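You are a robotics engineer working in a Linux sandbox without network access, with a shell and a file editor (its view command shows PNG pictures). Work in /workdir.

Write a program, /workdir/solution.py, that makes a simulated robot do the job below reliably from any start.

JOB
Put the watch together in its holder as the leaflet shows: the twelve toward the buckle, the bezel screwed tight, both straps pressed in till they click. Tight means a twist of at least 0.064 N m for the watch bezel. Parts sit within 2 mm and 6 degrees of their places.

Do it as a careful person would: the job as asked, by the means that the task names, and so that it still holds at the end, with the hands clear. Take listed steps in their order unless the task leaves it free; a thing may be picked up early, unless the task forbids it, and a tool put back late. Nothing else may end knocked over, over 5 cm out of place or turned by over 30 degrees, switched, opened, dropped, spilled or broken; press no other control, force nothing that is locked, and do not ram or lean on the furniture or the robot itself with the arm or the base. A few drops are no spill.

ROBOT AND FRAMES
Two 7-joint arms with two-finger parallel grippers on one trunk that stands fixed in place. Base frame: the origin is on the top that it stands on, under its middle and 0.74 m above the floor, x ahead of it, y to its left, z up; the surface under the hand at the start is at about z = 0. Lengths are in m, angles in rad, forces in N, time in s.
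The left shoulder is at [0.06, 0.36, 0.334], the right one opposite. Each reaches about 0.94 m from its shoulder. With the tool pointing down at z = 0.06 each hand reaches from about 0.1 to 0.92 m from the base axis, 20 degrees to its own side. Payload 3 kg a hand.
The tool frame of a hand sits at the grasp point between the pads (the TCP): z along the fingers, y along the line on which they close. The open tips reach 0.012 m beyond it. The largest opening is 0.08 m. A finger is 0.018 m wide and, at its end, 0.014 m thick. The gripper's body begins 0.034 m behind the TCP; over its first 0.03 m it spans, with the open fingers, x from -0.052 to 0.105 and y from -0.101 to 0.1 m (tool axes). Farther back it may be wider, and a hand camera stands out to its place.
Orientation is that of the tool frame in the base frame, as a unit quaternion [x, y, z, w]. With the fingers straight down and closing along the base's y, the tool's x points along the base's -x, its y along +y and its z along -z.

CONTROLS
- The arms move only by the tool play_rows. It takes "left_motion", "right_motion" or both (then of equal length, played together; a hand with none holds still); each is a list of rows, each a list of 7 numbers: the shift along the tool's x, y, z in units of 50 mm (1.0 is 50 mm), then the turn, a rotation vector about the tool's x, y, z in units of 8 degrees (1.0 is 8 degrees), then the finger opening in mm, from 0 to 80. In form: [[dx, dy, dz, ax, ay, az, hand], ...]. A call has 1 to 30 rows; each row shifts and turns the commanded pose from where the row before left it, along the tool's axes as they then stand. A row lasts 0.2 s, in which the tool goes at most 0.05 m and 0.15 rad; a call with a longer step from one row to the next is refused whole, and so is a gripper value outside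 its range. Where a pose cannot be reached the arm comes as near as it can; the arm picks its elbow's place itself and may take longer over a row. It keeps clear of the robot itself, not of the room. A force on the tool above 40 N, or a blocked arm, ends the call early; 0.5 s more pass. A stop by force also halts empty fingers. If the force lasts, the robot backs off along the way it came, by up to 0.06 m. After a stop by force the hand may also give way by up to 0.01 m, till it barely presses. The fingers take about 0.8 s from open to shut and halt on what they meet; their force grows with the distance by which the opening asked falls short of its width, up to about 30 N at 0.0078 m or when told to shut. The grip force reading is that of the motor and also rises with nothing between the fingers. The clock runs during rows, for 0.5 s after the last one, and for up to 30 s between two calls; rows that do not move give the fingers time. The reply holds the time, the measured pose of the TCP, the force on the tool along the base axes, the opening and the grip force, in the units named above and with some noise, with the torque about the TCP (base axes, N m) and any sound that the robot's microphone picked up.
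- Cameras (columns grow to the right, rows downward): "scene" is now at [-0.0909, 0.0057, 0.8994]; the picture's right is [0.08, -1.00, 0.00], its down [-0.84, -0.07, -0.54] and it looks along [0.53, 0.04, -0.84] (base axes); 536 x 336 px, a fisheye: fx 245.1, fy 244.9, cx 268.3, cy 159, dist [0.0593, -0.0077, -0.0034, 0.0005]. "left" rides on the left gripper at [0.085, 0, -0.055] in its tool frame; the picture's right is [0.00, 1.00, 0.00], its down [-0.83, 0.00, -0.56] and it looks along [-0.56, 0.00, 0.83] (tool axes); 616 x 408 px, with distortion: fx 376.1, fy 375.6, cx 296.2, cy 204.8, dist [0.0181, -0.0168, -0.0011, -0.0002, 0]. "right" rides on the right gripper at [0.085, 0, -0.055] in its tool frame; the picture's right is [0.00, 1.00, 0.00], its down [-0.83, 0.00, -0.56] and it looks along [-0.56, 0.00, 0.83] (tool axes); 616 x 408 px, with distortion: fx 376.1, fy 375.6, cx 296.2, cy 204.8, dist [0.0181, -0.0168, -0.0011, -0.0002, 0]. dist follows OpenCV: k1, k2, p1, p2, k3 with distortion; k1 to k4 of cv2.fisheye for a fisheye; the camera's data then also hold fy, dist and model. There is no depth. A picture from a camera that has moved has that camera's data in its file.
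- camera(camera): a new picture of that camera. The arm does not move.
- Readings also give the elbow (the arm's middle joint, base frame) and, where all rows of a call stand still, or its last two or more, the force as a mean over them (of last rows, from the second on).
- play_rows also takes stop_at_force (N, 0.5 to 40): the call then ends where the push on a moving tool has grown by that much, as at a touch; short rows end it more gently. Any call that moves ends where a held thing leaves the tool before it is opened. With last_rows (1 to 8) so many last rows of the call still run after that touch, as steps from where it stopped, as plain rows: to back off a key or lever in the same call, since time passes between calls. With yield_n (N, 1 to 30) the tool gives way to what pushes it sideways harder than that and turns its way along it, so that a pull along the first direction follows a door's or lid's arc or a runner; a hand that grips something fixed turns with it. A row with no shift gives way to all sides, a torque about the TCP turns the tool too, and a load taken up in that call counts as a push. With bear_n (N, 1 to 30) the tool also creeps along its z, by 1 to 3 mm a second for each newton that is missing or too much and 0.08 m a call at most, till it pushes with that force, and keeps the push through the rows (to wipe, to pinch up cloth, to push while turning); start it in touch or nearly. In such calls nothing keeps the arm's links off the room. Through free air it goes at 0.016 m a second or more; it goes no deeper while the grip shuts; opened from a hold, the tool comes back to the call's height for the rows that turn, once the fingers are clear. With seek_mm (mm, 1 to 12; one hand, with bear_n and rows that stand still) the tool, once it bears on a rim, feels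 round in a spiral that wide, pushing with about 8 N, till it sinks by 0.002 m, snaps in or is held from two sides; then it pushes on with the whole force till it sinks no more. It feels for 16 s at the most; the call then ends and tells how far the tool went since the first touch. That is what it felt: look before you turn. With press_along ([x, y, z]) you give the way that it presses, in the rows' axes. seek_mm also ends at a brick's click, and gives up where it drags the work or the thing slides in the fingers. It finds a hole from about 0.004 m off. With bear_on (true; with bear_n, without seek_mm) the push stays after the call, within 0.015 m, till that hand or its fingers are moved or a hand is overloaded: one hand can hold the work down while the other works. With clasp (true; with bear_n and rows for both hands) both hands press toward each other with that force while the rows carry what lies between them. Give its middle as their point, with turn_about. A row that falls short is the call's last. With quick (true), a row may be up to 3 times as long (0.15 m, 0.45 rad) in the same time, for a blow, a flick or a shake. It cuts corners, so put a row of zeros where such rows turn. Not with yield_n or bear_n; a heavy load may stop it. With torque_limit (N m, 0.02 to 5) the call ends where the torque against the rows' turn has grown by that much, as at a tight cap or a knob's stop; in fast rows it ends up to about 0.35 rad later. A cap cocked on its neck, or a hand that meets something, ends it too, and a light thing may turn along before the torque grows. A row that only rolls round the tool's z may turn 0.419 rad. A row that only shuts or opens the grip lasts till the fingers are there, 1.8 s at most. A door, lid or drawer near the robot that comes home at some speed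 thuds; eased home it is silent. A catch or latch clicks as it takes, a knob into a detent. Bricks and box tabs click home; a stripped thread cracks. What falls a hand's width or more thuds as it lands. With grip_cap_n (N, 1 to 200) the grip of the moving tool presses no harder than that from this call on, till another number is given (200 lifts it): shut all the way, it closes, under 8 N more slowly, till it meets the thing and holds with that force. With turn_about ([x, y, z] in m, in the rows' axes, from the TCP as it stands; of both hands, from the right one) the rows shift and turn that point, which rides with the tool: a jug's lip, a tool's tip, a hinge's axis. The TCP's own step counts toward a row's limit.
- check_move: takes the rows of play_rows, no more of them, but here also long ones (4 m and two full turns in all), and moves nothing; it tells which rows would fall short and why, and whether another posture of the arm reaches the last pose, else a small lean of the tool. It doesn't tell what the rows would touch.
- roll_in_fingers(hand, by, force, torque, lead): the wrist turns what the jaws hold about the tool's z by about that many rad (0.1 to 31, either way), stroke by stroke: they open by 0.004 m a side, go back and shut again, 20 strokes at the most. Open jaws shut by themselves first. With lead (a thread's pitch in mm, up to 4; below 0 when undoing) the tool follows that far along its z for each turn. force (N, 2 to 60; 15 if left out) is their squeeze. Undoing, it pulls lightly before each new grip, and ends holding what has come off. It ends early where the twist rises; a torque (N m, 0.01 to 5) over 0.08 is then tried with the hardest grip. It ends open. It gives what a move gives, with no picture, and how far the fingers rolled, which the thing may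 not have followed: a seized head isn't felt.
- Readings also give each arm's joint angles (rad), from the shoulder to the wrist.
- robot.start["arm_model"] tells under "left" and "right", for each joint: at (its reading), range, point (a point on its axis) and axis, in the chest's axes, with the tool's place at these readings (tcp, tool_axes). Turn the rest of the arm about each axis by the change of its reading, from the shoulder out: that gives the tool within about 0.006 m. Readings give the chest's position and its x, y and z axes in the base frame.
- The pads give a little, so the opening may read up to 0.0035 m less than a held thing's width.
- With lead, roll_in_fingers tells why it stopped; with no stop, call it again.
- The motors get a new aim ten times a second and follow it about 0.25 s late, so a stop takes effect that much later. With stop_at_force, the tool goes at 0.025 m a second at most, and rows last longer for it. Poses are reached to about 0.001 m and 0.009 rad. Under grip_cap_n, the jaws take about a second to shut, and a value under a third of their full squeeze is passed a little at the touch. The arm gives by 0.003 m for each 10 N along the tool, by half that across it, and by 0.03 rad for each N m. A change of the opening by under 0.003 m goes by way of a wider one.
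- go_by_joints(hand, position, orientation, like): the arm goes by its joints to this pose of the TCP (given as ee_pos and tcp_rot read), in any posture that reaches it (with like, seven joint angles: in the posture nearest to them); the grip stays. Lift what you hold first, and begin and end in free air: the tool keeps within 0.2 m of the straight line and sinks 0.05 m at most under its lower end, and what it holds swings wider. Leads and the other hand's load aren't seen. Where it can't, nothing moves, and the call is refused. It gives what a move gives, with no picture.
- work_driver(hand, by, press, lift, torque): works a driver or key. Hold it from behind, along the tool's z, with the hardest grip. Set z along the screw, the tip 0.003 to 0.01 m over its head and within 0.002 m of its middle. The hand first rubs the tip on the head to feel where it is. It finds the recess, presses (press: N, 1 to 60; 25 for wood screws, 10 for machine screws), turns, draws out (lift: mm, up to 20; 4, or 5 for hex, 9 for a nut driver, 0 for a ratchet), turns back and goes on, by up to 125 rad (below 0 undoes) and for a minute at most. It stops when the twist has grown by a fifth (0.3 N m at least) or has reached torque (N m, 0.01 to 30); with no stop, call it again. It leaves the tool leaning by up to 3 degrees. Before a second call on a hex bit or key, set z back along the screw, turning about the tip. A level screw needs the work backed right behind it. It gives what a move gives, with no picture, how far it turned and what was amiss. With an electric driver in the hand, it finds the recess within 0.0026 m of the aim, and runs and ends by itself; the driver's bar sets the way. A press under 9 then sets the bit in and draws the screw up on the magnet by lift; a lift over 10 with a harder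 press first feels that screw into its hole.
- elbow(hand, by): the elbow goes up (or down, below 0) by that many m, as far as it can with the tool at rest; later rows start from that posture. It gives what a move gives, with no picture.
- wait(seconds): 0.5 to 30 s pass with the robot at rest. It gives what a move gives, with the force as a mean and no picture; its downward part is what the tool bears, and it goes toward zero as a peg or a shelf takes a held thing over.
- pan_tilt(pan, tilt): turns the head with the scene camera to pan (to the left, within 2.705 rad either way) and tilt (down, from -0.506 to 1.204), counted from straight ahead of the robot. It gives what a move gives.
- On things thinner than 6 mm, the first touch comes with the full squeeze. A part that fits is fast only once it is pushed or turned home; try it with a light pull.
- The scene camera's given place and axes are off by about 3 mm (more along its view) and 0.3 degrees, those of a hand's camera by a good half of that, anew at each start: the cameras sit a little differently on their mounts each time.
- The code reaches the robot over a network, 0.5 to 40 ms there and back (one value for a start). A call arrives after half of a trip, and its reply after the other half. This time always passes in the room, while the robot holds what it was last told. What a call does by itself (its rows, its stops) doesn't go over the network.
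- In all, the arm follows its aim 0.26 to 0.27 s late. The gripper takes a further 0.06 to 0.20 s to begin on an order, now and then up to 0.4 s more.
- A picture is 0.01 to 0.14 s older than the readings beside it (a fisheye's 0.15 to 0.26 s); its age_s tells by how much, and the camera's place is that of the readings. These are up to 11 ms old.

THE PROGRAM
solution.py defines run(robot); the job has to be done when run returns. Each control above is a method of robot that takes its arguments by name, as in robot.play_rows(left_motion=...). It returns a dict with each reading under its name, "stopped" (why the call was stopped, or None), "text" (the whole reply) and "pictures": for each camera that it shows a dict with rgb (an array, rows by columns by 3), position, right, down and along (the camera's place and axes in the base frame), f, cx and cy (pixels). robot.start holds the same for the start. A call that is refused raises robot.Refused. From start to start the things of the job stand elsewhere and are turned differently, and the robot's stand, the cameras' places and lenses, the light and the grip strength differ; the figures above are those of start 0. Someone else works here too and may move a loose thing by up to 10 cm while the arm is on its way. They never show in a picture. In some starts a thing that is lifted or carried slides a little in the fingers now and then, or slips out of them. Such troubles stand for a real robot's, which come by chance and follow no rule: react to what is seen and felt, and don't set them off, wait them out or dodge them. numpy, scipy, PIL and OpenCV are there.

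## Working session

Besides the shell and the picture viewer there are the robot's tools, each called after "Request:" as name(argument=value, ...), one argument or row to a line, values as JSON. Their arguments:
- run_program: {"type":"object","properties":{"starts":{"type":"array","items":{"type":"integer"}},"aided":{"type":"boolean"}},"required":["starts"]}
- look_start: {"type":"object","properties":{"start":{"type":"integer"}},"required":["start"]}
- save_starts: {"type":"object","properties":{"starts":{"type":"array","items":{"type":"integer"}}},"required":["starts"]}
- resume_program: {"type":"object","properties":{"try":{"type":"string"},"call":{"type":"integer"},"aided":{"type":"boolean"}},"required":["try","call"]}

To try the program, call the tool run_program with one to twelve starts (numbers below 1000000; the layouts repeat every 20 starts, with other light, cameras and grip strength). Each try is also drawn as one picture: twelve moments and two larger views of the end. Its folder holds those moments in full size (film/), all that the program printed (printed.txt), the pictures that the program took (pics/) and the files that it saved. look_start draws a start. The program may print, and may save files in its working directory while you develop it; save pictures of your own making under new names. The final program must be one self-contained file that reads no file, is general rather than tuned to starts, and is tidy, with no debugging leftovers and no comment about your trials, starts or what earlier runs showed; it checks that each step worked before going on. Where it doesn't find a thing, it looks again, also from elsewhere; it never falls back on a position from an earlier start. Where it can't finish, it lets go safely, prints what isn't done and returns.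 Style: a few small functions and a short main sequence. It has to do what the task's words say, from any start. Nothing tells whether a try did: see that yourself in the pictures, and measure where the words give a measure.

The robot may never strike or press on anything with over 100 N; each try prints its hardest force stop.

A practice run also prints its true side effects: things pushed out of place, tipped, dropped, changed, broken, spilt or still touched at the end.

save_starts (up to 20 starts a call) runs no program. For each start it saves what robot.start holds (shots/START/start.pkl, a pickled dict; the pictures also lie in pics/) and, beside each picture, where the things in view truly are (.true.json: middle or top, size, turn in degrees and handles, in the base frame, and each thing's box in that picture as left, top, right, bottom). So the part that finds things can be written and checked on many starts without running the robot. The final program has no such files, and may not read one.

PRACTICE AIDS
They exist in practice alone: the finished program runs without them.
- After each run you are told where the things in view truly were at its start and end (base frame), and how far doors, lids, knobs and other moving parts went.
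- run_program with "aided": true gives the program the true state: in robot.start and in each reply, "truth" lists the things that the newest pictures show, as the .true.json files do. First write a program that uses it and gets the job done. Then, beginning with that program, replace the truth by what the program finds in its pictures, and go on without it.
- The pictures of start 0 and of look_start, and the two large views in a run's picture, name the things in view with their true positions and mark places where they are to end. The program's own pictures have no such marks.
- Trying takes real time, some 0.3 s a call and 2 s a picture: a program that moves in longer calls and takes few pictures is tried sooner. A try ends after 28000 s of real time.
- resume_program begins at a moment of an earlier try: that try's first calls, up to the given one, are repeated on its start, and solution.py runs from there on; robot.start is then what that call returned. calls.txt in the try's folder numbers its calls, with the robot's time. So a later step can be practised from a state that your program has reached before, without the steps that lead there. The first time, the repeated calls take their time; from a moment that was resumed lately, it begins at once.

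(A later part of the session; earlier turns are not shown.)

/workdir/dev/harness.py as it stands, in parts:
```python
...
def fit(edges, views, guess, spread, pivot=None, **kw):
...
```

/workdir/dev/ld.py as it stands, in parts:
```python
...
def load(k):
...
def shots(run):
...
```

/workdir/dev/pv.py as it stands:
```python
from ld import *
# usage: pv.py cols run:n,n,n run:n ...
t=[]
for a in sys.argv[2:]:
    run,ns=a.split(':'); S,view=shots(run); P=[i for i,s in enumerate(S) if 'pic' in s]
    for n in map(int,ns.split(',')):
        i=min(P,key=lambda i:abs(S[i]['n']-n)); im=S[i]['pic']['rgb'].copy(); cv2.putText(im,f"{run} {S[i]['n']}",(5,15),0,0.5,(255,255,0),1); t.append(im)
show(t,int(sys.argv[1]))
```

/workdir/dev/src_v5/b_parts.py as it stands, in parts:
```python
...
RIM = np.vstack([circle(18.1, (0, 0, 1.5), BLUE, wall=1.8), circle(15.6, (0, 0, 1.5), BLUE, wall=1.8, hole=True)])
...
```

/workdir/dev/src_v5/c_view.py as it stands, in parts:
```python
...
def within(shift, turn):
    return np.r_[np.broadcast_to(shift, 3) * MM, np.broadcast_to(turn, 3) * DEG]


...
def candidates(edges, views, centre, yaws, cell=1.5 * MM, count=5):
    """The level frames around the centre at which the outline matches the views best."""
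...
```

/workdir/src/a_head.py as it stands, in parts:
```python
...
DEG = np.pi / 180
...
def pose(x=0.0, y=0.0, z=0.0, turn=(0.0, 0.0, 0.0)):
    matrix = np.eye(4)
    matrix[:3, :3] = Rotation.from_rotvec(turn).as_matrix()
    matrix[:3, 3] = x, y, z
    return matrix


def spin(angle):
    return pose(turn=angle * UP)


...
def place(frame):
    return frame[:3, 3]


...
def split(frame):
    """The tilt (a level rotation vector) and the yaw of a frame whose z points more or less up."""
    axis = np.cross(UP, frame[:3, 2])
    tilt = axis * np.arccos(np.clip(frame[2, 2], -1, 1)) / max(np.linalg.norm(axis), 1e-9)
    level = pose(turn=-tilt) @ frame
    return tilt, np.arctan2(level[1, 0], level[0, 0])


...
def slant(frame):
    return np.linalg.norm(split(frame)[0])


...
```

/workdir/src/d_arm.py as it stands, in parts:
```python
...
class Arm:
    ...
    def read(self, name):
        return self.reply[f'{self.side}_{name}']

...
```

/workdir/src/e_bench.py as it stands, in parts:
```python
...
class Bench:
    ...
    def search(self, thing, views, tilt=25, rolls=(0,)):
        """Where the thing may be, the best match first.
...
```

```bash
cd /workdir; grep -v CHECK runs/060_start204/log.txt | awk -F'[][ ]+' '($2>=74 && $2<=137) || ($2>=611 && $2<=660)|| ($2>=708 && $2<=786)' | grep -v TEXT | cut -c1-215
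```

```text
[ 78  120s]   fit RIM [202.9 -50.1  22.9   1.2  -0.4 -90.1] q=0.99 moved [-0.7 -0.3 -1. ] [ 3.1 -3.  -0. ] q0=0.77
[ 78  120s] > pick_up dial rim
[ 81  122s]   fit RIM [203.  -50.4  22.9   1.2  -0.4 -90.1] q=0.98 moved [ 0.1 -0.3 -0. ] [-0. -0.  0.] q0=0.98
[ 82  126s]     feel right 1 calls, err [ 0.2 -0.6 -0. ] at [203.5 -50.2  30.8  -0.1  -0.1  89.8] 
[ 84  128s]     settle right 2 calls, err [ 0.2  0.3 -0.1] at [202.6 -50.2  30.9  -0.1  -0.1  89.8] 
[ 85  130s]         truth dial rim [203. -50.  26. -90.   5.]
[ 85  130s]     grip 0 0.0356 11.2 [1.3, -0.4, 0.2] [0.02, -0.04, 0.03] right [ 0.8  0.3  0.2  2.8 -0.7  0.1  0.1]
[ 86  132s]         truth dial rim [203. -49.  36. -90.   5.]
[ 86  132s]     feel right 1 calls, err [-0.7  0.  -0.3] at [202.6 -49.5  41.2  -0.1  -0.1  89.8] 
[ 86  132s] > drop_in dial rim
[ 87  133s]     play_rows stopped in row 3 (right hand): the held thing left the tool HEARD None [201.8 -48.1  59.2] [0.5, 0.1, -0.1] [0.01, 0.0, 0.01] 0.0245 [ 0.6  0.2  0.5  2.9 -0.5  0.2 -0.1]
[ 87  133s]         truth dial rim [212. -52.  42. -91.  90.]
[ 88  134s]     grip 48.0 0.0483 0.2 [0.5, 0.5, 0.2] [-0.03, 0.01, 0.0] right [ 0.6  0.2  0.5  2.9 -0.5  0.2 -0.1]
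[ 89  135s] > looks_seated dial rim
[ 95  139s]   fit CASE [138.1  49.7  41.2   0.    0.  -90.1] q=0.95 moved [ 0.1 -0.1 -0.2] [ 0.   0.  -0.2] q0=0.94
[ 95  139s]   fit RIM [137.9  50.1  35.2   0.    0.  -90.1] q=0.35 moved [-0.2  0.4 -1.9] [ 0.  0.  0.] q0=0.14
[ 95  139s] < looks_seated False
[100  143s]   fit RIM [201.8 -50.6  49.6   0.2   4.4 -90.1] q=0.19 moved [-0.  -2.7 -1.6] [-1.2  4.8  0.1] q0=0.01
[100  143s]   fit RIM [206.1 -58.1  54.1  23.2  41.4 -89.5] q=0.35 moved [  4.3 -10.1   2.9] [ 22.1  41.6   1.1] q0=0.01
[100  143s] > search dial rim
[100  143s] < search
[100  143s] > survey
[106  155s] > search dial rim
[106  155s] < search
[106  155s] > survey
[111  162s] > search dial rim
[111  162s] < search
[111  162s] > survey
[113  170s] > come
[114  172s]     left [ 1.  -0.6  0.   2.6 -0.   1.1 -0.6]
[119  177s] > search dial rim
[119  177s] < search
[119  177s] > survey
[121  185s] > come
[122  187s]     right [ 1.1 -0.3  0.   2.4  0.   1.1 -0.4]
[127  192s] > search dial rim
[127  192s] < search [226.6 -63.2  41.5 -81.2 -23.7 -90.1] [228.6 -40.1  37.5  59.3 -10.4 -90.1]
[132  200s]   fit RIM [225.8 -64.1  39.5 -81.2 -27.  -88.2] q=0.15 moved [-0.8 -0.8 -2. ] [-0.9 -0.5  2.1] q0=0.03
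[132  200s]   fit RIM [224.5 -58.3  42.9  60.   66.6 -24.2] q=0.21 moved [-2.1  4.9  1.4] [-4.2 -4.3 31.6] q0=0.03
[137  204s]   fit RIM [228.5 -40.4  33.9  59.8 -13.7 -91.6] q=0.15 moved [-0.2 -0.2 -3.6] [ 0.9 -1.5 -2.2] q0=0.07
[137  204s]   fit RIM [ 227.1  -43.7   37.4   68.8  -39.4 -102.9] q=0.18 moved [-1.6 -3.5 -0.1] [ 15.7 -12.8 -17.2] q0=0.07
[137  204s] > nudge dial rim
[611  929s]   fit CASE [138.1  50.3  41.2   0.    0.  -90. ] q=0.95 moved [ 0.3 -0.1 -0. ] [ 0.  0. -0.] q0=0.94
[611  929s]   fit RIM [138.   50.1  35.3   0.    0.  -90. ] q=0.37 moved [-0.  -0.2 -2. ] [ 0.  0. -0.] q0=0.11
[611  929s] < looks_seated False
[611  929s] > survey
[614  936s] > come
[615  938s]     right [ 1.1 -0.3  0.   2.4  0.   1.1 -0.4]
[620  942s] > search dial rim
[620  942s] < search [202.4 -57.5  20.3 -10.3 -36.4 -90. ] [217.4 -51.5  50.9 -10.4 -40.7 -90. ]
[625  951s]   fit RIM [199.6 -54.7  15.6 -10.  -33.2 -90.2] q=0.15 moved [-2.8  2.8 -4.7] [ 0.5  3.1 -0.3] q0=0.04
[625  951s]   fit RIM [209.8 -48.7  36.3  23.8 -53.8 -77.8] q=0.51 moved [  7.4   8.8  16. ] [ 22.  -19.1  20.5] q0=0.04
[630  955s]   fit RIM [219.7 -52.4  54.8  -3.4 -39.9 -87.7] q=0.21 moved [ 2.3 -1.   3.9] [ 5.   1.2  4.1] q0=0.01
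[630  955s]   fit RIM [214.  -52.1  40.6   1.7  89.9  80.5] q=0.84 moved [ -3.4  -0.7 -10.3] [ -1.  -48.4   9.9] q0=0.01
[630  955s] > pick_up dial rim
[633  959s]   fit RIM [214.  -52.9  40.8   1.7  89.9  80.5] q=0.64 moved [-0.  -0.8  0.2] [-0.  0.  0.] q0=0.52
[634  962s]     feel right 1 calls, err [-0.1  0.3 -0.5] at [217.8 -52.5  48.1   0.2  -0.2 172.3] 
[634  962s]     settle right 0 calls, err [-0.1  0.3 -0.5] at [217.8 -52.5  48.1   0.2  -0.2 172.3] 
[635  964s]     grip 0 0.0354 11.3 [-0.7, 0.6, 0.9] [-0.04, -0.01, -0.01] right [ 1.   0.2  0.   2.9 -0.1  0.1 -1.8]
[636  966s]         truth dial rim [212. -52.  52. -90.  90.]
[636  966s]     feel right 1 calls, err [-0.5  0.2  0.3] at [217.3 -52.6  57.8   0.2  -0.2 172.3] 
[636  966s] > lay_flat dial rim
[636  966s] > lay_down
[637  967s]         truth dial rim [212. -52.  70. -90.  90.]
[638  968s]         truth dial rim [215.   1.  70. -90.  90.]
[638  968s]     settle right 0 calls, err [ 0.4  0.1  0.1] at [220.4   0.1  75.9   0.1  -0.2 172.3] 
[639  974s]     play_rows stopped in row 24 (right hand): TOUCH HEARD None [ 220.7    0.6   32.1] [-0.2, 0.0, -0.2] [0.02, -0.01, -0.03] 0.0347 [ 1.1  0.3  0.1  2.7 -0.2  0.1 -1.7]
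[639  974s]         truth dial rim [215.   1.  27. -90.  90.]
[639  974s]         truth watch glass [215.  37.  23. -94.  49.]
[639  974s]     feel right 1 calls, err [  0.7  -0.4 -10.8] at [220.7   0.6  32.1   0.2  -0.2 172.3] True
[640  974s]         truth watch glass [ 217.   39.   26. -102.   67.]
[640  974s]     grip 48.0 0.0455 0.1 [0.7, 0.2, 0.6] [0.22, -0.03, -0.22] right [ 1.1  0.3  0.1  2.7 -0.2  0.1 -1.7]
[641  976s]         truth watch movement [138.  46.  35. -88.   0.]
[641  976s]         truth dial rim [235.   1.  10. -92. 180.]
[641  976s]         truth watch glass [214.  44.  24. -74.   0.]
[641  976s]         truth watch bezel [ 133. -124.   24.  -87.   31.]
[641  976s]         truth buckle strap [267. -65.  24. -88.   0.]
[641  976s]         truth long watch strap [266. 158.  23. -90.   0.]
[641  976s]         truth watch board [187.  46.  18. -90.   0.]
[641  976s]         truth open watch case [136.  46.  35. -90.   0.]
[641  976s] > looks_seated dial rim
[647  982s]   fit CASE [137.5  46.3  40.9   0.    0.  -90. ] q=0.95 moved [-0.5 -4.  -0.4] [ 0.   0.   0.1] q0=0.13
[647  982s]   fit RIM [137.8  46.6  35.1   0.    0.  -90. ] q=0.37 moved [ 0.3  0.2 -1.8] [ 0.  0. -0.] q0=0.15
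[647  982s] < looks_seated False
[652  986s]   fit RIM [217.2   4.8  11.1  -0.4  -0.1 -82.7] q=0.01 moved [ 0.   2.2  2.9] [-0.4 -0.1 -0. ] q0=-0.00
[652  986s]   fit RIM [235.4   1.1   9.1   0.5  -0.5 -82.7] q=0.99 moved [18.3 -1.5  0.8] [ 0.5 -0.5  0. ] q0=-0.00
[652  986s] > pick_up dial rim
[655  989s]   fit RIM [235.4   1.2   9.1   0.5  -0.5 -82.7] q=0.98 moved [-0.  0. -0.] [-0. -0.  0.] q0=0.98
[656  994s]     play_rows stopped in row 20 (right hand): TOUCH HEARD None [ 236.1    1.1   21.2] [0.4, 0.3, 0.8] [0.0, 0.01, -0.01] 0.0497 [ 0.7  0.4  0.3  2.6 -0.6  0.2 -0.1]
[656  994s]     feel right 1 calls, err [ 0.2 -0.6 -2.3] at [ 236.1    1.1   21.2    0.     0.    97.5] True
[658  996s]     settle right 2 calls, err [ 0.3 -0.1  0.2] at [ 235.6    0.9   22.     0.     0.    97.5] 
[659  998s]         truth dial rim [236.   1.  11. -93. 178.]
[659  998s]     grip 0 0.0354 11.7 [-0.2, 0.1, -0.3] [-0.01, 0.01, -0.04] right [ 0.7  0.4  0.3  2.6 -0.6  0.2 -0.1]
[660  999s]         truth dial rim [236.   2.  22. -93. 178.]
[660  999s]     feel right 1 calls, err [-0.7 -0.2 -0.4] at [ 235.7    1.5   32.3    0.     0.    97.5] 
[660  999s] > drop_in dial rim
[708 1055s] > come
[709 1057s]     left [ 1.  -0.6 -0.   2.6 -0.   1.1 -0.6]
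[714 1061s]   fit BEZEL [ 134.9 -123.8   20.9    9.2  -28.2  -90.7] q=0.95 moved [-9.  -6.2 -2.1] [  8.  -31.4  -1.2] q0=0.00
[714 1061s] > pick_up bezel
[717 1064s]   fit BEZEL [ 135.  -123.7   21.     9.2  -28.2  -90.7] q=0.91 moved [ 0.1  0.1  0.1] [-0.  0. -0.] q0=0.91
[718 1068s]     feel left 1 calls, err [ 0.4  0.7  0. ] at [ 134.1 -124.5   33.3    0.2   -0.2 -135.3] 
[722 1072s]     settle left 4 calls, err [-0.2 -0.1 -0.1] at [ 133.1 -124.4   33.4    0.2   -0.2 -135.3] 
[723 1077s]         truth watch bezel [ 134. -123.   26.  -82.   31.]
[723 1077s]     grip 0 0.0487 8.3 [2.9, -2.2, 1.5] [0.0, 0.0, -0.03] left [ 1.1  0.5  0.3  2.4 -0.4  0.3 -0.6]
[724 1078s]         truth watch bezel [ 127. -122.   23.  -75.   26.]
[724 1078s]     feel left 1 calls, err [ 0.2 -0.5  1.1] at [ 133.5 -124.8   43.3   -0.1   -0.4 -135.5] 
[724 1078s] > lay_flat bezel
[724 1078s] > lay_down
[727 1084s]     grip 59 0.0588 0.1 [-0.1, 0.5, -0.4] [-0.01, -0.04, -0.02] left [ 0.7  0.2  0.4  2.7 -0.3  0.3 -1. ]
[733 1088s]   fit BEZEL [217.1  -6.8  67.1   7.1 -17.  -90.5] q=0.16 moved [-4.2 -4.   4.3] [-2.4 11.2  0.7] q0=-0.01
[733 1088s]   fit BEZEL [210.5  -4.1  54.1  51.8  -3.9 -77.8] q=0.24 moved [-10.8  -1.3  -8.6] [ 37.7  15.4  23.2] q0=-0.01
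[733 1088s] > search bezel
[733 1088s] < search [ 127.9 -124.2   17.8    1.4  -26.3  -90. ] [ 131.2 -110.    26.     0.8  -18.5  -90. ]
[738 1096s]   fit BEZEL [ 127.8 -121.9   19.7    1.4  -27.2  -90. ] q=0.97 moved [-0.1  2.3  1.8] [ 0.  -0.9 -0. ] q0=0.71
[738 1096s] > pick_up bezel
[741 1100s]   fit BEZEL [ 128.3 -121.8   19.9    1.4  -27.2  -90. ] q=0.82 moved [ 0.5  0.1  0.3] [-0. -0. -0.] q0=0.80
[742 1104s]     feel left 1 calls, err [-0.1 -1.1  0.1] at [ 125.9 -121.    32.2    0.1    0.4 -165.1] 
[743 1104s]     settle left 1 calls, err [-0.6 -0.1  0.2] at [ 125.7 -122.1   32.1    0.1    0.4 -165.1] 
[744 1106s]         truth watch bezel [ 126. -122.   24.  -74.   29.]
[744 1106s]     grip 0 0.047 11.8 [0.2, -4.0, -0.7] [-0.03, 0.0, -0.02] left [ 0.8  0.6  0.6  2.4 -0.8  0.4 -0.9]
[745 1108s]         truth watch bezel [ 127. -121.   34.  -74.   29.]
[745 1108s]         truth open watch case [135.  48.  35. -90.   0.]
[745 1108s]     feel left 1 calls, err [ 0.7 -1.1 -0.4] at [ 126.1 -121.4   42.7    0.1    0.4 -165.1] 
[745 1108s] > lay_flat bezel
[745 1108s] > lay_down
[746 1109s]         truth watch bezel [ 126. -122.   67.  -74.   29.]
[747 1112s]         truth watch bezel [220.  -4.  68. -74.  29.]
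[747 1112s]     settle left 0 calls, err [ 0.1  0.5 -0.7] at [ 219.8   -4.1   76.7    0.4    0.3 -165.1] 
[748 1118s]     play_rows stopped in row 28 (left hand): TOUCH HEARD None [219.6  -3.8  24.5] [0.2, -0.7, 0.4] [0.03, 0.01, -0.02] 0.0469 [ 0.5  0.4  0.5  2.6 -0.9  0.2 -1.1]
[748 1118s]         truth watch bezel [221.  -3.  16. -71.   9.]
[748 1118s]     feel left 1 calls, err [ 0.   0.1 -3.2] at [ 219.6   -3.8   24.5    0.1    0.4 -165.1] True
[749 1119s]         truth watch movement [137.  49.  34. -89.   0.]
[749 1119s]         truth dial rim [ 137.   49.   38. -100.  180.]
[749 1119s]         truth watch glass [137.  49.  40. -74.   0.]
[749 1119s]         truth watch bezel [221.  -2.  13. -71.   0.]
[749 1119s]         truth buckle strap [266. -62.  24. -88.   0.]
[749 1119s]         truth long watch strap [265. 160.  23. -90.   0.]
[749 1119s]         truth watch board [186.  49.  18. -90.   0.]
[749 1119s]     grip 59 0.0585 0.0 [1.4, -3.1, 0.8] [-0.04, 0.01, -0.03] left [ 0.5  0.4  0.5  2.6 -0.9  0.2 -1.1]
[750 1121s]         truth dial rim [ 136.   51.   38. -100.  180.]
[750 1121s]         truth long watch strap [265. 162.  23. -90.   0.]
[750 1121s]         truth open watch case [134.  50.  35. -90.   0.]
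[756 1126s]   fit BEZEL [220.8  -1.5   7.7  -0.5  -2.7 -90. ] q=0.80 moved [-0.8  1.4 -0.5] [-0.5 -2.7  0. ] q0=0.58
[756 1126s] > pick_up bezel
[758 1132s] > come
[759 1134s]     right [ 1.1 -0.3  0.   2.4  0.   1.1 -0.4]
[762 1136s]   fit BEZEL [220.5  -0.    7.7  -0.5  -2.7 -90. ] q=0.98 moved [-0.3  1.5 -0. ] [ 0.  0.  0.] q0=0.87
[763 1140s]     play_rows stopped in row 20 (right hand): TOUCH HEARD None [221.2  -1.4  21.2] [1.0, -0.4, 0.1] [0.0, -0.05, 0.06] 0.0608 [ 1.1  0.4  0.   2.7 -0.1  0.1 -0.4]
[763 1140s]     feel right 1 calls, err [-0.1 -0.5  1.6] at [221.2  -1.4  21.2   0.    0.2  90. ] True
[764 1141s]     settle right 1 calls, err [-0.1  0.4  0.1] at [220.3  -1.4  22.1   0.    0.2  90. ] 
[765 1143s]     grip 0 0.0469 12.0 [-1.1, 0.2, -0.5] [-0.02, 0.01, 0.02] right [ 1.1  0.3  0.   2.7 -0.1  0.1 -0.4]
[766 1146s]     play_rows stopped in row 5 (right hand): the held thing left the tool HEARD None [220.8  -0.7  31.9] [0.0, 0.5, 0.9] [0.05, 0.0, 0.02] 0.0292 [ 1.1  0.3  0.   2.7 -0.1  0.1 -0.4]
[767 1147s]     grip 59 0.0593 0.0 [0.1, -0.4, -0.5] [-0.02, -0.01, 0.01] right [ 1.1  0.3  0.   2.7 -0.1  0.1 -0.4]
[774 1152s]   fit BEZEL [220.7  -0.7   9.4  -0.6  -0.1 -90. ] q=0.99 moved [-0.1  0.1 -8.1] [-0.1  2.6 -0. ] q0=0.13
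[774 1152s] > pick_up bezel
[777 1154s]   fit BEZEL [220.6  -1.    9.4  -0.6  -0.1 -90. ] q=0.99 moved [-0.1 -0.3  0. ] [ 0. -0.  0.] q0=0.99
[778 1158s]     feel right 1 calls, err [-1.8  0.7  0.6] at [220.    1.1  24.1  -0.1  -0.1  90. ] 
[781 1161s]     settle right 3 calls, err [-0.8 -0.4 -0. ] at [221.1   0.1  24.7   0.   -0.2  90. ] 
[782 1163s]     grip 0 0.0469 11.8 [-0.4, 0.2, 0.3] [-0.02, 0.0, 0.01] right [ 1.1  0.3  0.   2.7 -0.1  0.1 -0.3]
[783 1165s]         truth watch bezel [221.   0.  23. -71.   0.]
[783 1165s]     feel right 1 calls, err [-0.2  0.2 -0.5] at [220.8   0.2  34.9   0.   -0.2  90. ] 
[783 1165s] > screw_on bezel
[784 1166s]         truth watch bezel [221.  -1.  64. -71.   0.]
[785 1169s]     play_rows stopped in row 8 (right hand): the held thing left the tool HEARD None [ 138.4   47.7   76. ] [-0.3, 0.1, -0.3] [-0.01, 0.0, -0.01] 0.0263 [ 1.2  0.2  0.2  2.7 -0.1  0.3 -0.1]
[785 1169s]         truth watch bezel [136.  47.  43. -71.  10.]
[786 1170s]     grip 59 0.0591 0.2 [0.0, 0.2, 0.2] [0.05, -0.04, 0.03] right [ 1.2  0.2  0.2  2.7 -0.1  0.3 -0.1]
[786 1170s] > tighten bezel
```

```bash
cd /workdir/dev; python pv.py 2 060_start204:78,81,100,628,652,674
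```

```text
(no output)
```

View /workdir/pics/z.png

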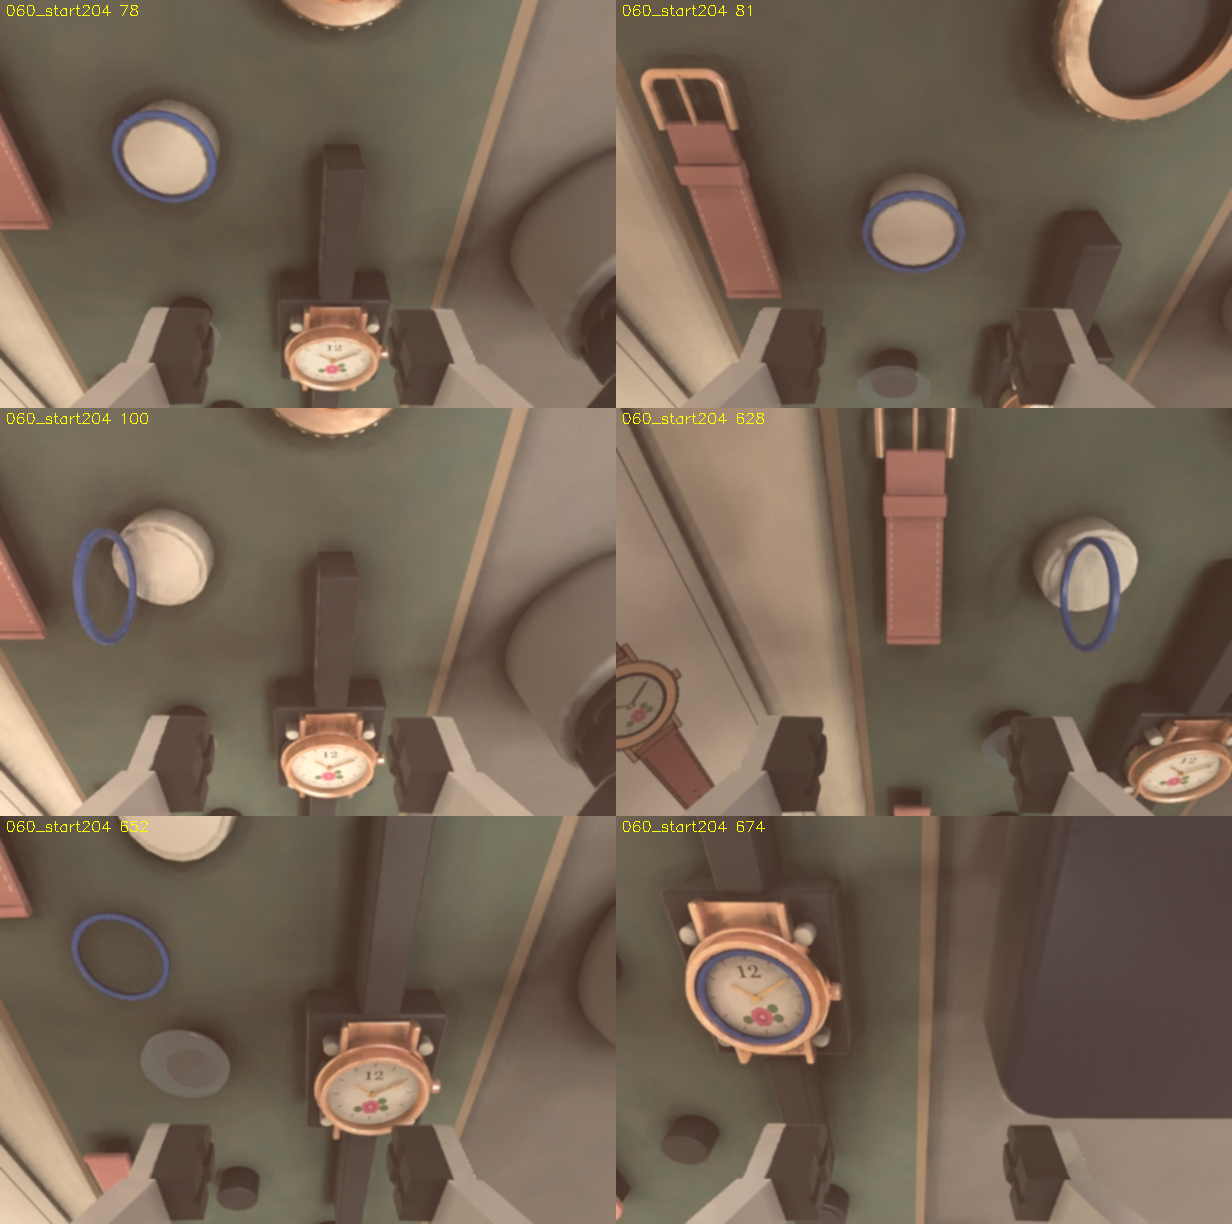

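```bash
cd /workdir/dev; cat > t64.py <<'E'
from ld import *
import glob
for r in sorted(glob.glob('/workdir/runs/060_*')):
    S=pickle.load(open(r+'/shots.pkl','rb')); P=[s for s in S if 'pic' in s][:2]
    c=[s for s in S if s.get('fit')=='CASE'][0]['frame']
    mid=(place(P[0]['tool'])+place(P[1]['tool']))/2-[0.06,0,0]
    print(r[-3:], (mid*1000).round(1), ((mid-place(c@pose(y=0.05)))*1000).round(1)[:2])
E
python t64.py; cd ..; python - <<'E'
import json,glob
import numpy as np
# leaflet stand-off relative to the board, per layout
rows=[]
for f in sorted(glob.glob('shots/*/')):
    T=[]
    for j in glob.glob(f+'**/*.true.json',recursive=True):
        d=json.load(open(j)); T+= d if isinstance(d,list) else d.get('things',[])
    l=[t for t in T if 'leaflet' in t['name']]; m=[t for t in T if t['name']=='watch movement']
    if l and m: print(f, np.round(np.array(l[0]['centre'])-m[0]['centre']+[0.0155,0.1,0],3), l[0].get('yaw'), l[0].get('tilt'), l[0].get('size'))
E
```

```text
200 [289.    0.3 250.8] [0.9 1. ]
201 [285.2  -3.2 248.7] [-3.  -2.8]
202 [282.7 -13.  249.8] [ -5.2 -12.6]
203 [239.  103.  249.2] [0.8 3. ]
204 [193.9  51.7 250. ] [5.9 1.8]
205 [197.8  51.3 250.3] [9.8 1.4]
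206 [237.8  52.4 249.8] [-0.2  2.6]
207 [285.5   8.2 250.1] [-2.5  8.4]
208 [280.7 108.1 249.7] [-7.3  8.2]
209 [285.7  48.5 250. ] [-2.2 -1.2]
210 [290.2 160.  250.6] [ 2.2 10.1]
211 [302.  104.8 250. ] [13.9  5.2]
shots/0/ [ 0.262 -0.047  0.107] -81.0 0 [0.42, 0.193, 0.265]
shots/1/ [ 0.24  -0.091  0.107] -89.0 0 [0.42, 0.193, 0.265]
shots/10/ [ 0.271 -0.07   0.107] -83.0 0 [0.42, 0.193, 0.265]
shots/11/ [0.282 0.106 0.107] -94.0 0 [0.42, 0.193, 0.265]
shots/12/ [ 0.258 -0.051  0.107] -97.0 0 [0.42, 0.193, 0.265]
shots/13/ [0.236 0.013 0.107] -88.0 0 [0.42, 0.193, 0.265]
shots/14/ [ 0.243 -0.055  0.107] -86.0 0 [0.42, 0.193, 0.265]
shots/15/ [0.269 0.051 0.107] -84.0 0 [0.42, 0.193, 0.265]
shots/16/ [ 0.256 -0.1    0.107] -83.0 0 [0.42, 0.193, 0.265]
shots/17/ [ 0.257 -0.075  0.107] -89.0 0 [0.42, 0.193, 0.265]
shots/18/ [0.256 0.016 0.107] -97.0 0 [0.42, 0.193, 0.265]
shots/19/ [ 0.264 -0.047  0.107] -98.0 0 [0.42, 0.193, 0.265]
shots/2/ [0.252 0.043 0.107] -91.0 0 [0.42, 0.193, 0.265]
shots/3/ [ 0.236 -0.09   0.107] -87.0 0 [0.42, 0.193, 0.265]
shots/4/ [0.248 0.061 0.107] -83.0 0 [0.42, 0.193, 0.265]
shots/5/ [ 0.264 -0.01   0.107] -99.0 0 [0.42, 0.193, 0.265]
shots/6/ [0.287 0.012 0.107] -89.0 0 [0.42, 0.193, 0.265]
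shots/7/ [0.266 0.072 0.107] -87.0 0 [0.42, 0.193, 0.265]
shots/8/ [0.265 0.084 0.107] -89.0 0 [0.42, 0.193, 0.265]
shots/9/ [0.296 0.005 0.107] -90.0 0 [0.42, 0.193, 0.265]
```

```bash
cd /workdir; python - <<'E'
import glob,re,collections
T=collections.defaultdict(list)
for f in sorted(glob.glob('runs/0[3-9]*/log.txt')):
    L=open(f).read().split('\n'); seen=set()
    for i,l in enumerate(L):
        m=re.search(r'> (drop_in|screw_on) (.*)',l)
        if m and m.group(2) not in seen:
            seen.add(m.group(2))
            t=[x for x in L[max(0,i-4):i] if 'truth' in x and m.group(2).split()[-1] in x]
            if t: T[m.group(2)].append(int(float(t[-1].split('[')[-1].strip(']').split()[-1])))
for k,v in T.items(): print(k,sorted(v))
E
cd dev; cat > t65.py <<'E'
from ld import *
S,view=shots('060_start204')
P=[i for i,s in enumerate(S) if 'pic' in s]
def V(*ns): return [view(min(P,key=lambda i:abs(S[i]['n']-n))) for n in ns]
mid=np.array([0.1875,0.05,0]); E=RIM
for views in (V(98,100),V(104,106),V(109,111),V(117,119),V(125,127),V(130,132)):
    t0=time.time(); C=candidates(E,views,mid,[-np.pi/2],count=8); out=[]
    for k,g in enumerate(C):
        for a in range(0,180,45):
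            f,q=fit(E,views,g@spin(a*DEG)@pose(turn=(np.pi/2,0,0)),within(8,(20,20,0)),rounds=24,count=160)
            out.append((round(float(q),2),k,a,(place(f)*1000).round().tolist(),round(slant(f)/DEG)))
    out.sort(reverse=True); print(round(time.time()-t0),[(place(g)*1000).round().tolist() for g in C[:3]],*out[:4],sep='\n    ')
E
python t65.py
```

```text
spacer ring [0, 0, 0, 0, 0, 0, 0, 0, 0, 0, 0, 0, 0, 0, 0, 0, 0, 0, 0, 0, 0, 0, 0, 0, 0, 0, 0, 0, 0, 0, 0, 0, 0, 0, 0, 0, 0, 0, 0, 0, 0, 0, 0, 0, 0, 1]
movement [0, 0, 0, 0, 0, 0, 0, 0, 0, 0, 0, 0, 0, 0, 0, 0, 0, 0, 0, 0, 0, 0, 0, 0, 0, 0, 0, 0, 0, 0, 0, 0, 0, 0, 0, 0, 1, 1, 1, 1, 1, 1, 1, 1, 1, 1]
dial rim [0, 0, 0, 0, 1, 1, 1, 1, 1, 1, 1, 1, 2, 2, 2, 2, 2, 2, 2, 2, 3, 3, 3, 3, 3, 3, 4, 4, 4, 4, 4, 4, 4, 4, 4, 4, 5, 5, 5, 5, 5, 6, 6, 6, 7, 7]
glass [0, 0, 0, 0, 0, 0, 0, 0, 0, 0, 0, 0, 0, 0, 0, 0, 0, 0, 0, 0, 0, 0, 0, 0, 0, 0, 0, 0, 0, 0, 1, 1, 1, 1, 1, 1, 1, 1, 1, 1, 1, 1, 1, 1, 1, 1]
bezel [0, 0, 0, 0, 0, 0, 0, 0, 0, 0, 0, 0, 0, 0, 0, 0, 0, 0, 0, 0, 0, 0, 0, 0, 0, 0, 0, 0, 0, 0, 0, 0, 0, 0, 0, 0, 0, 0, 0, 0, 0, 0, 0, 0, 1, 1]
11
    [[214.0, -37.0, 30.0], [202.0, -55.0, 42.0], [136.0, 29.0, 30.0]]
    (0.87, 5, 0, [214.0, -52.0, 40.0], 90)
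    (0.87, 3, 45, [214.0, -52.0, 40.0], 90)
    (0.87, 3, 0, [214.0, -52.0, 40.0], 90)
    (0.87, 1, 45, [214.0, -52.0, 40.0], 90)
11
    [[135.0, 50.0, 30.0], [212.0, 50.0, 18.0], [200.0, -54.0, 30.0]]
    (0.45, 3, 0, [215.0, -53.0, 42.0], 90)
    (0.45, 2, 0, [215.0, -53.0, 41.0], 90)
    (0.27, 4, 0, [212.0, -55.0, 21.0], 68)
    (0.27, 0, 0, [154.0, 45.0, 31.0], 56)
10
    [[212.0, 48.0, 18.0], [122.0, 31.0, 7.0], [136.0, 48.0, 30.0]]
    (0.56, 7, 0, [214.0, -55.0, 40.0], 90)
    (0.35, 2, 0, [152.0, 62.0, 30.0], 59)
    (0.32, 7, 45, [214.0, -62.0, 29.0], 78)
    (0.3, 5, 45, [148.0, -0.0, 34.0], 61)
11
    [[224.0, -56.0, 42.0], [135.0, 52.0, 30.0], [202.0, -52.0, 42.0]]
    (0.71, 2, 135, [211.0, -53.0, 40.0], 89)
    (0.62, 2, 0, [214.0, -53.0, 41.0], 91)
    (0.62, 0, 0, [215.0, -53.0, 41.0], 91)
    (0.33, 5, 45, [209.0, -54.0, 8.0], 73)
8
    [[128.0, 44.0, 1.0], [195.0, -61.0, 36.0], [196.0, -44.0, 36.0]]
    (0.48, 4, 90, [226.0, -47.0, 43.0], 60)
    (0.44, 2, 135, [209.0, -52.0, 44.0], 96)
    (0.44, 1, 135, [209.0, -52.0, 43.0], 96)
    (0.43, 2, 0, [215.0, -53.0, 41.0], 85)
9
    [[210.0, -32.0, 30.0], [202.0, -55.0, 36.0], [228.0, -52.0, 24.0]]
    (0.85, 0, 135, [211.0, -52.0, 41.0], 89)
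    (0.8, 6, 45, [214.0, -52.0, 41.0], 90)
    (0.8, 2, 0, [214.0, -52.0, 41.0], 90)
    (0.8, 1, 45, [214.0, -52.0, 41.0], 90)
```

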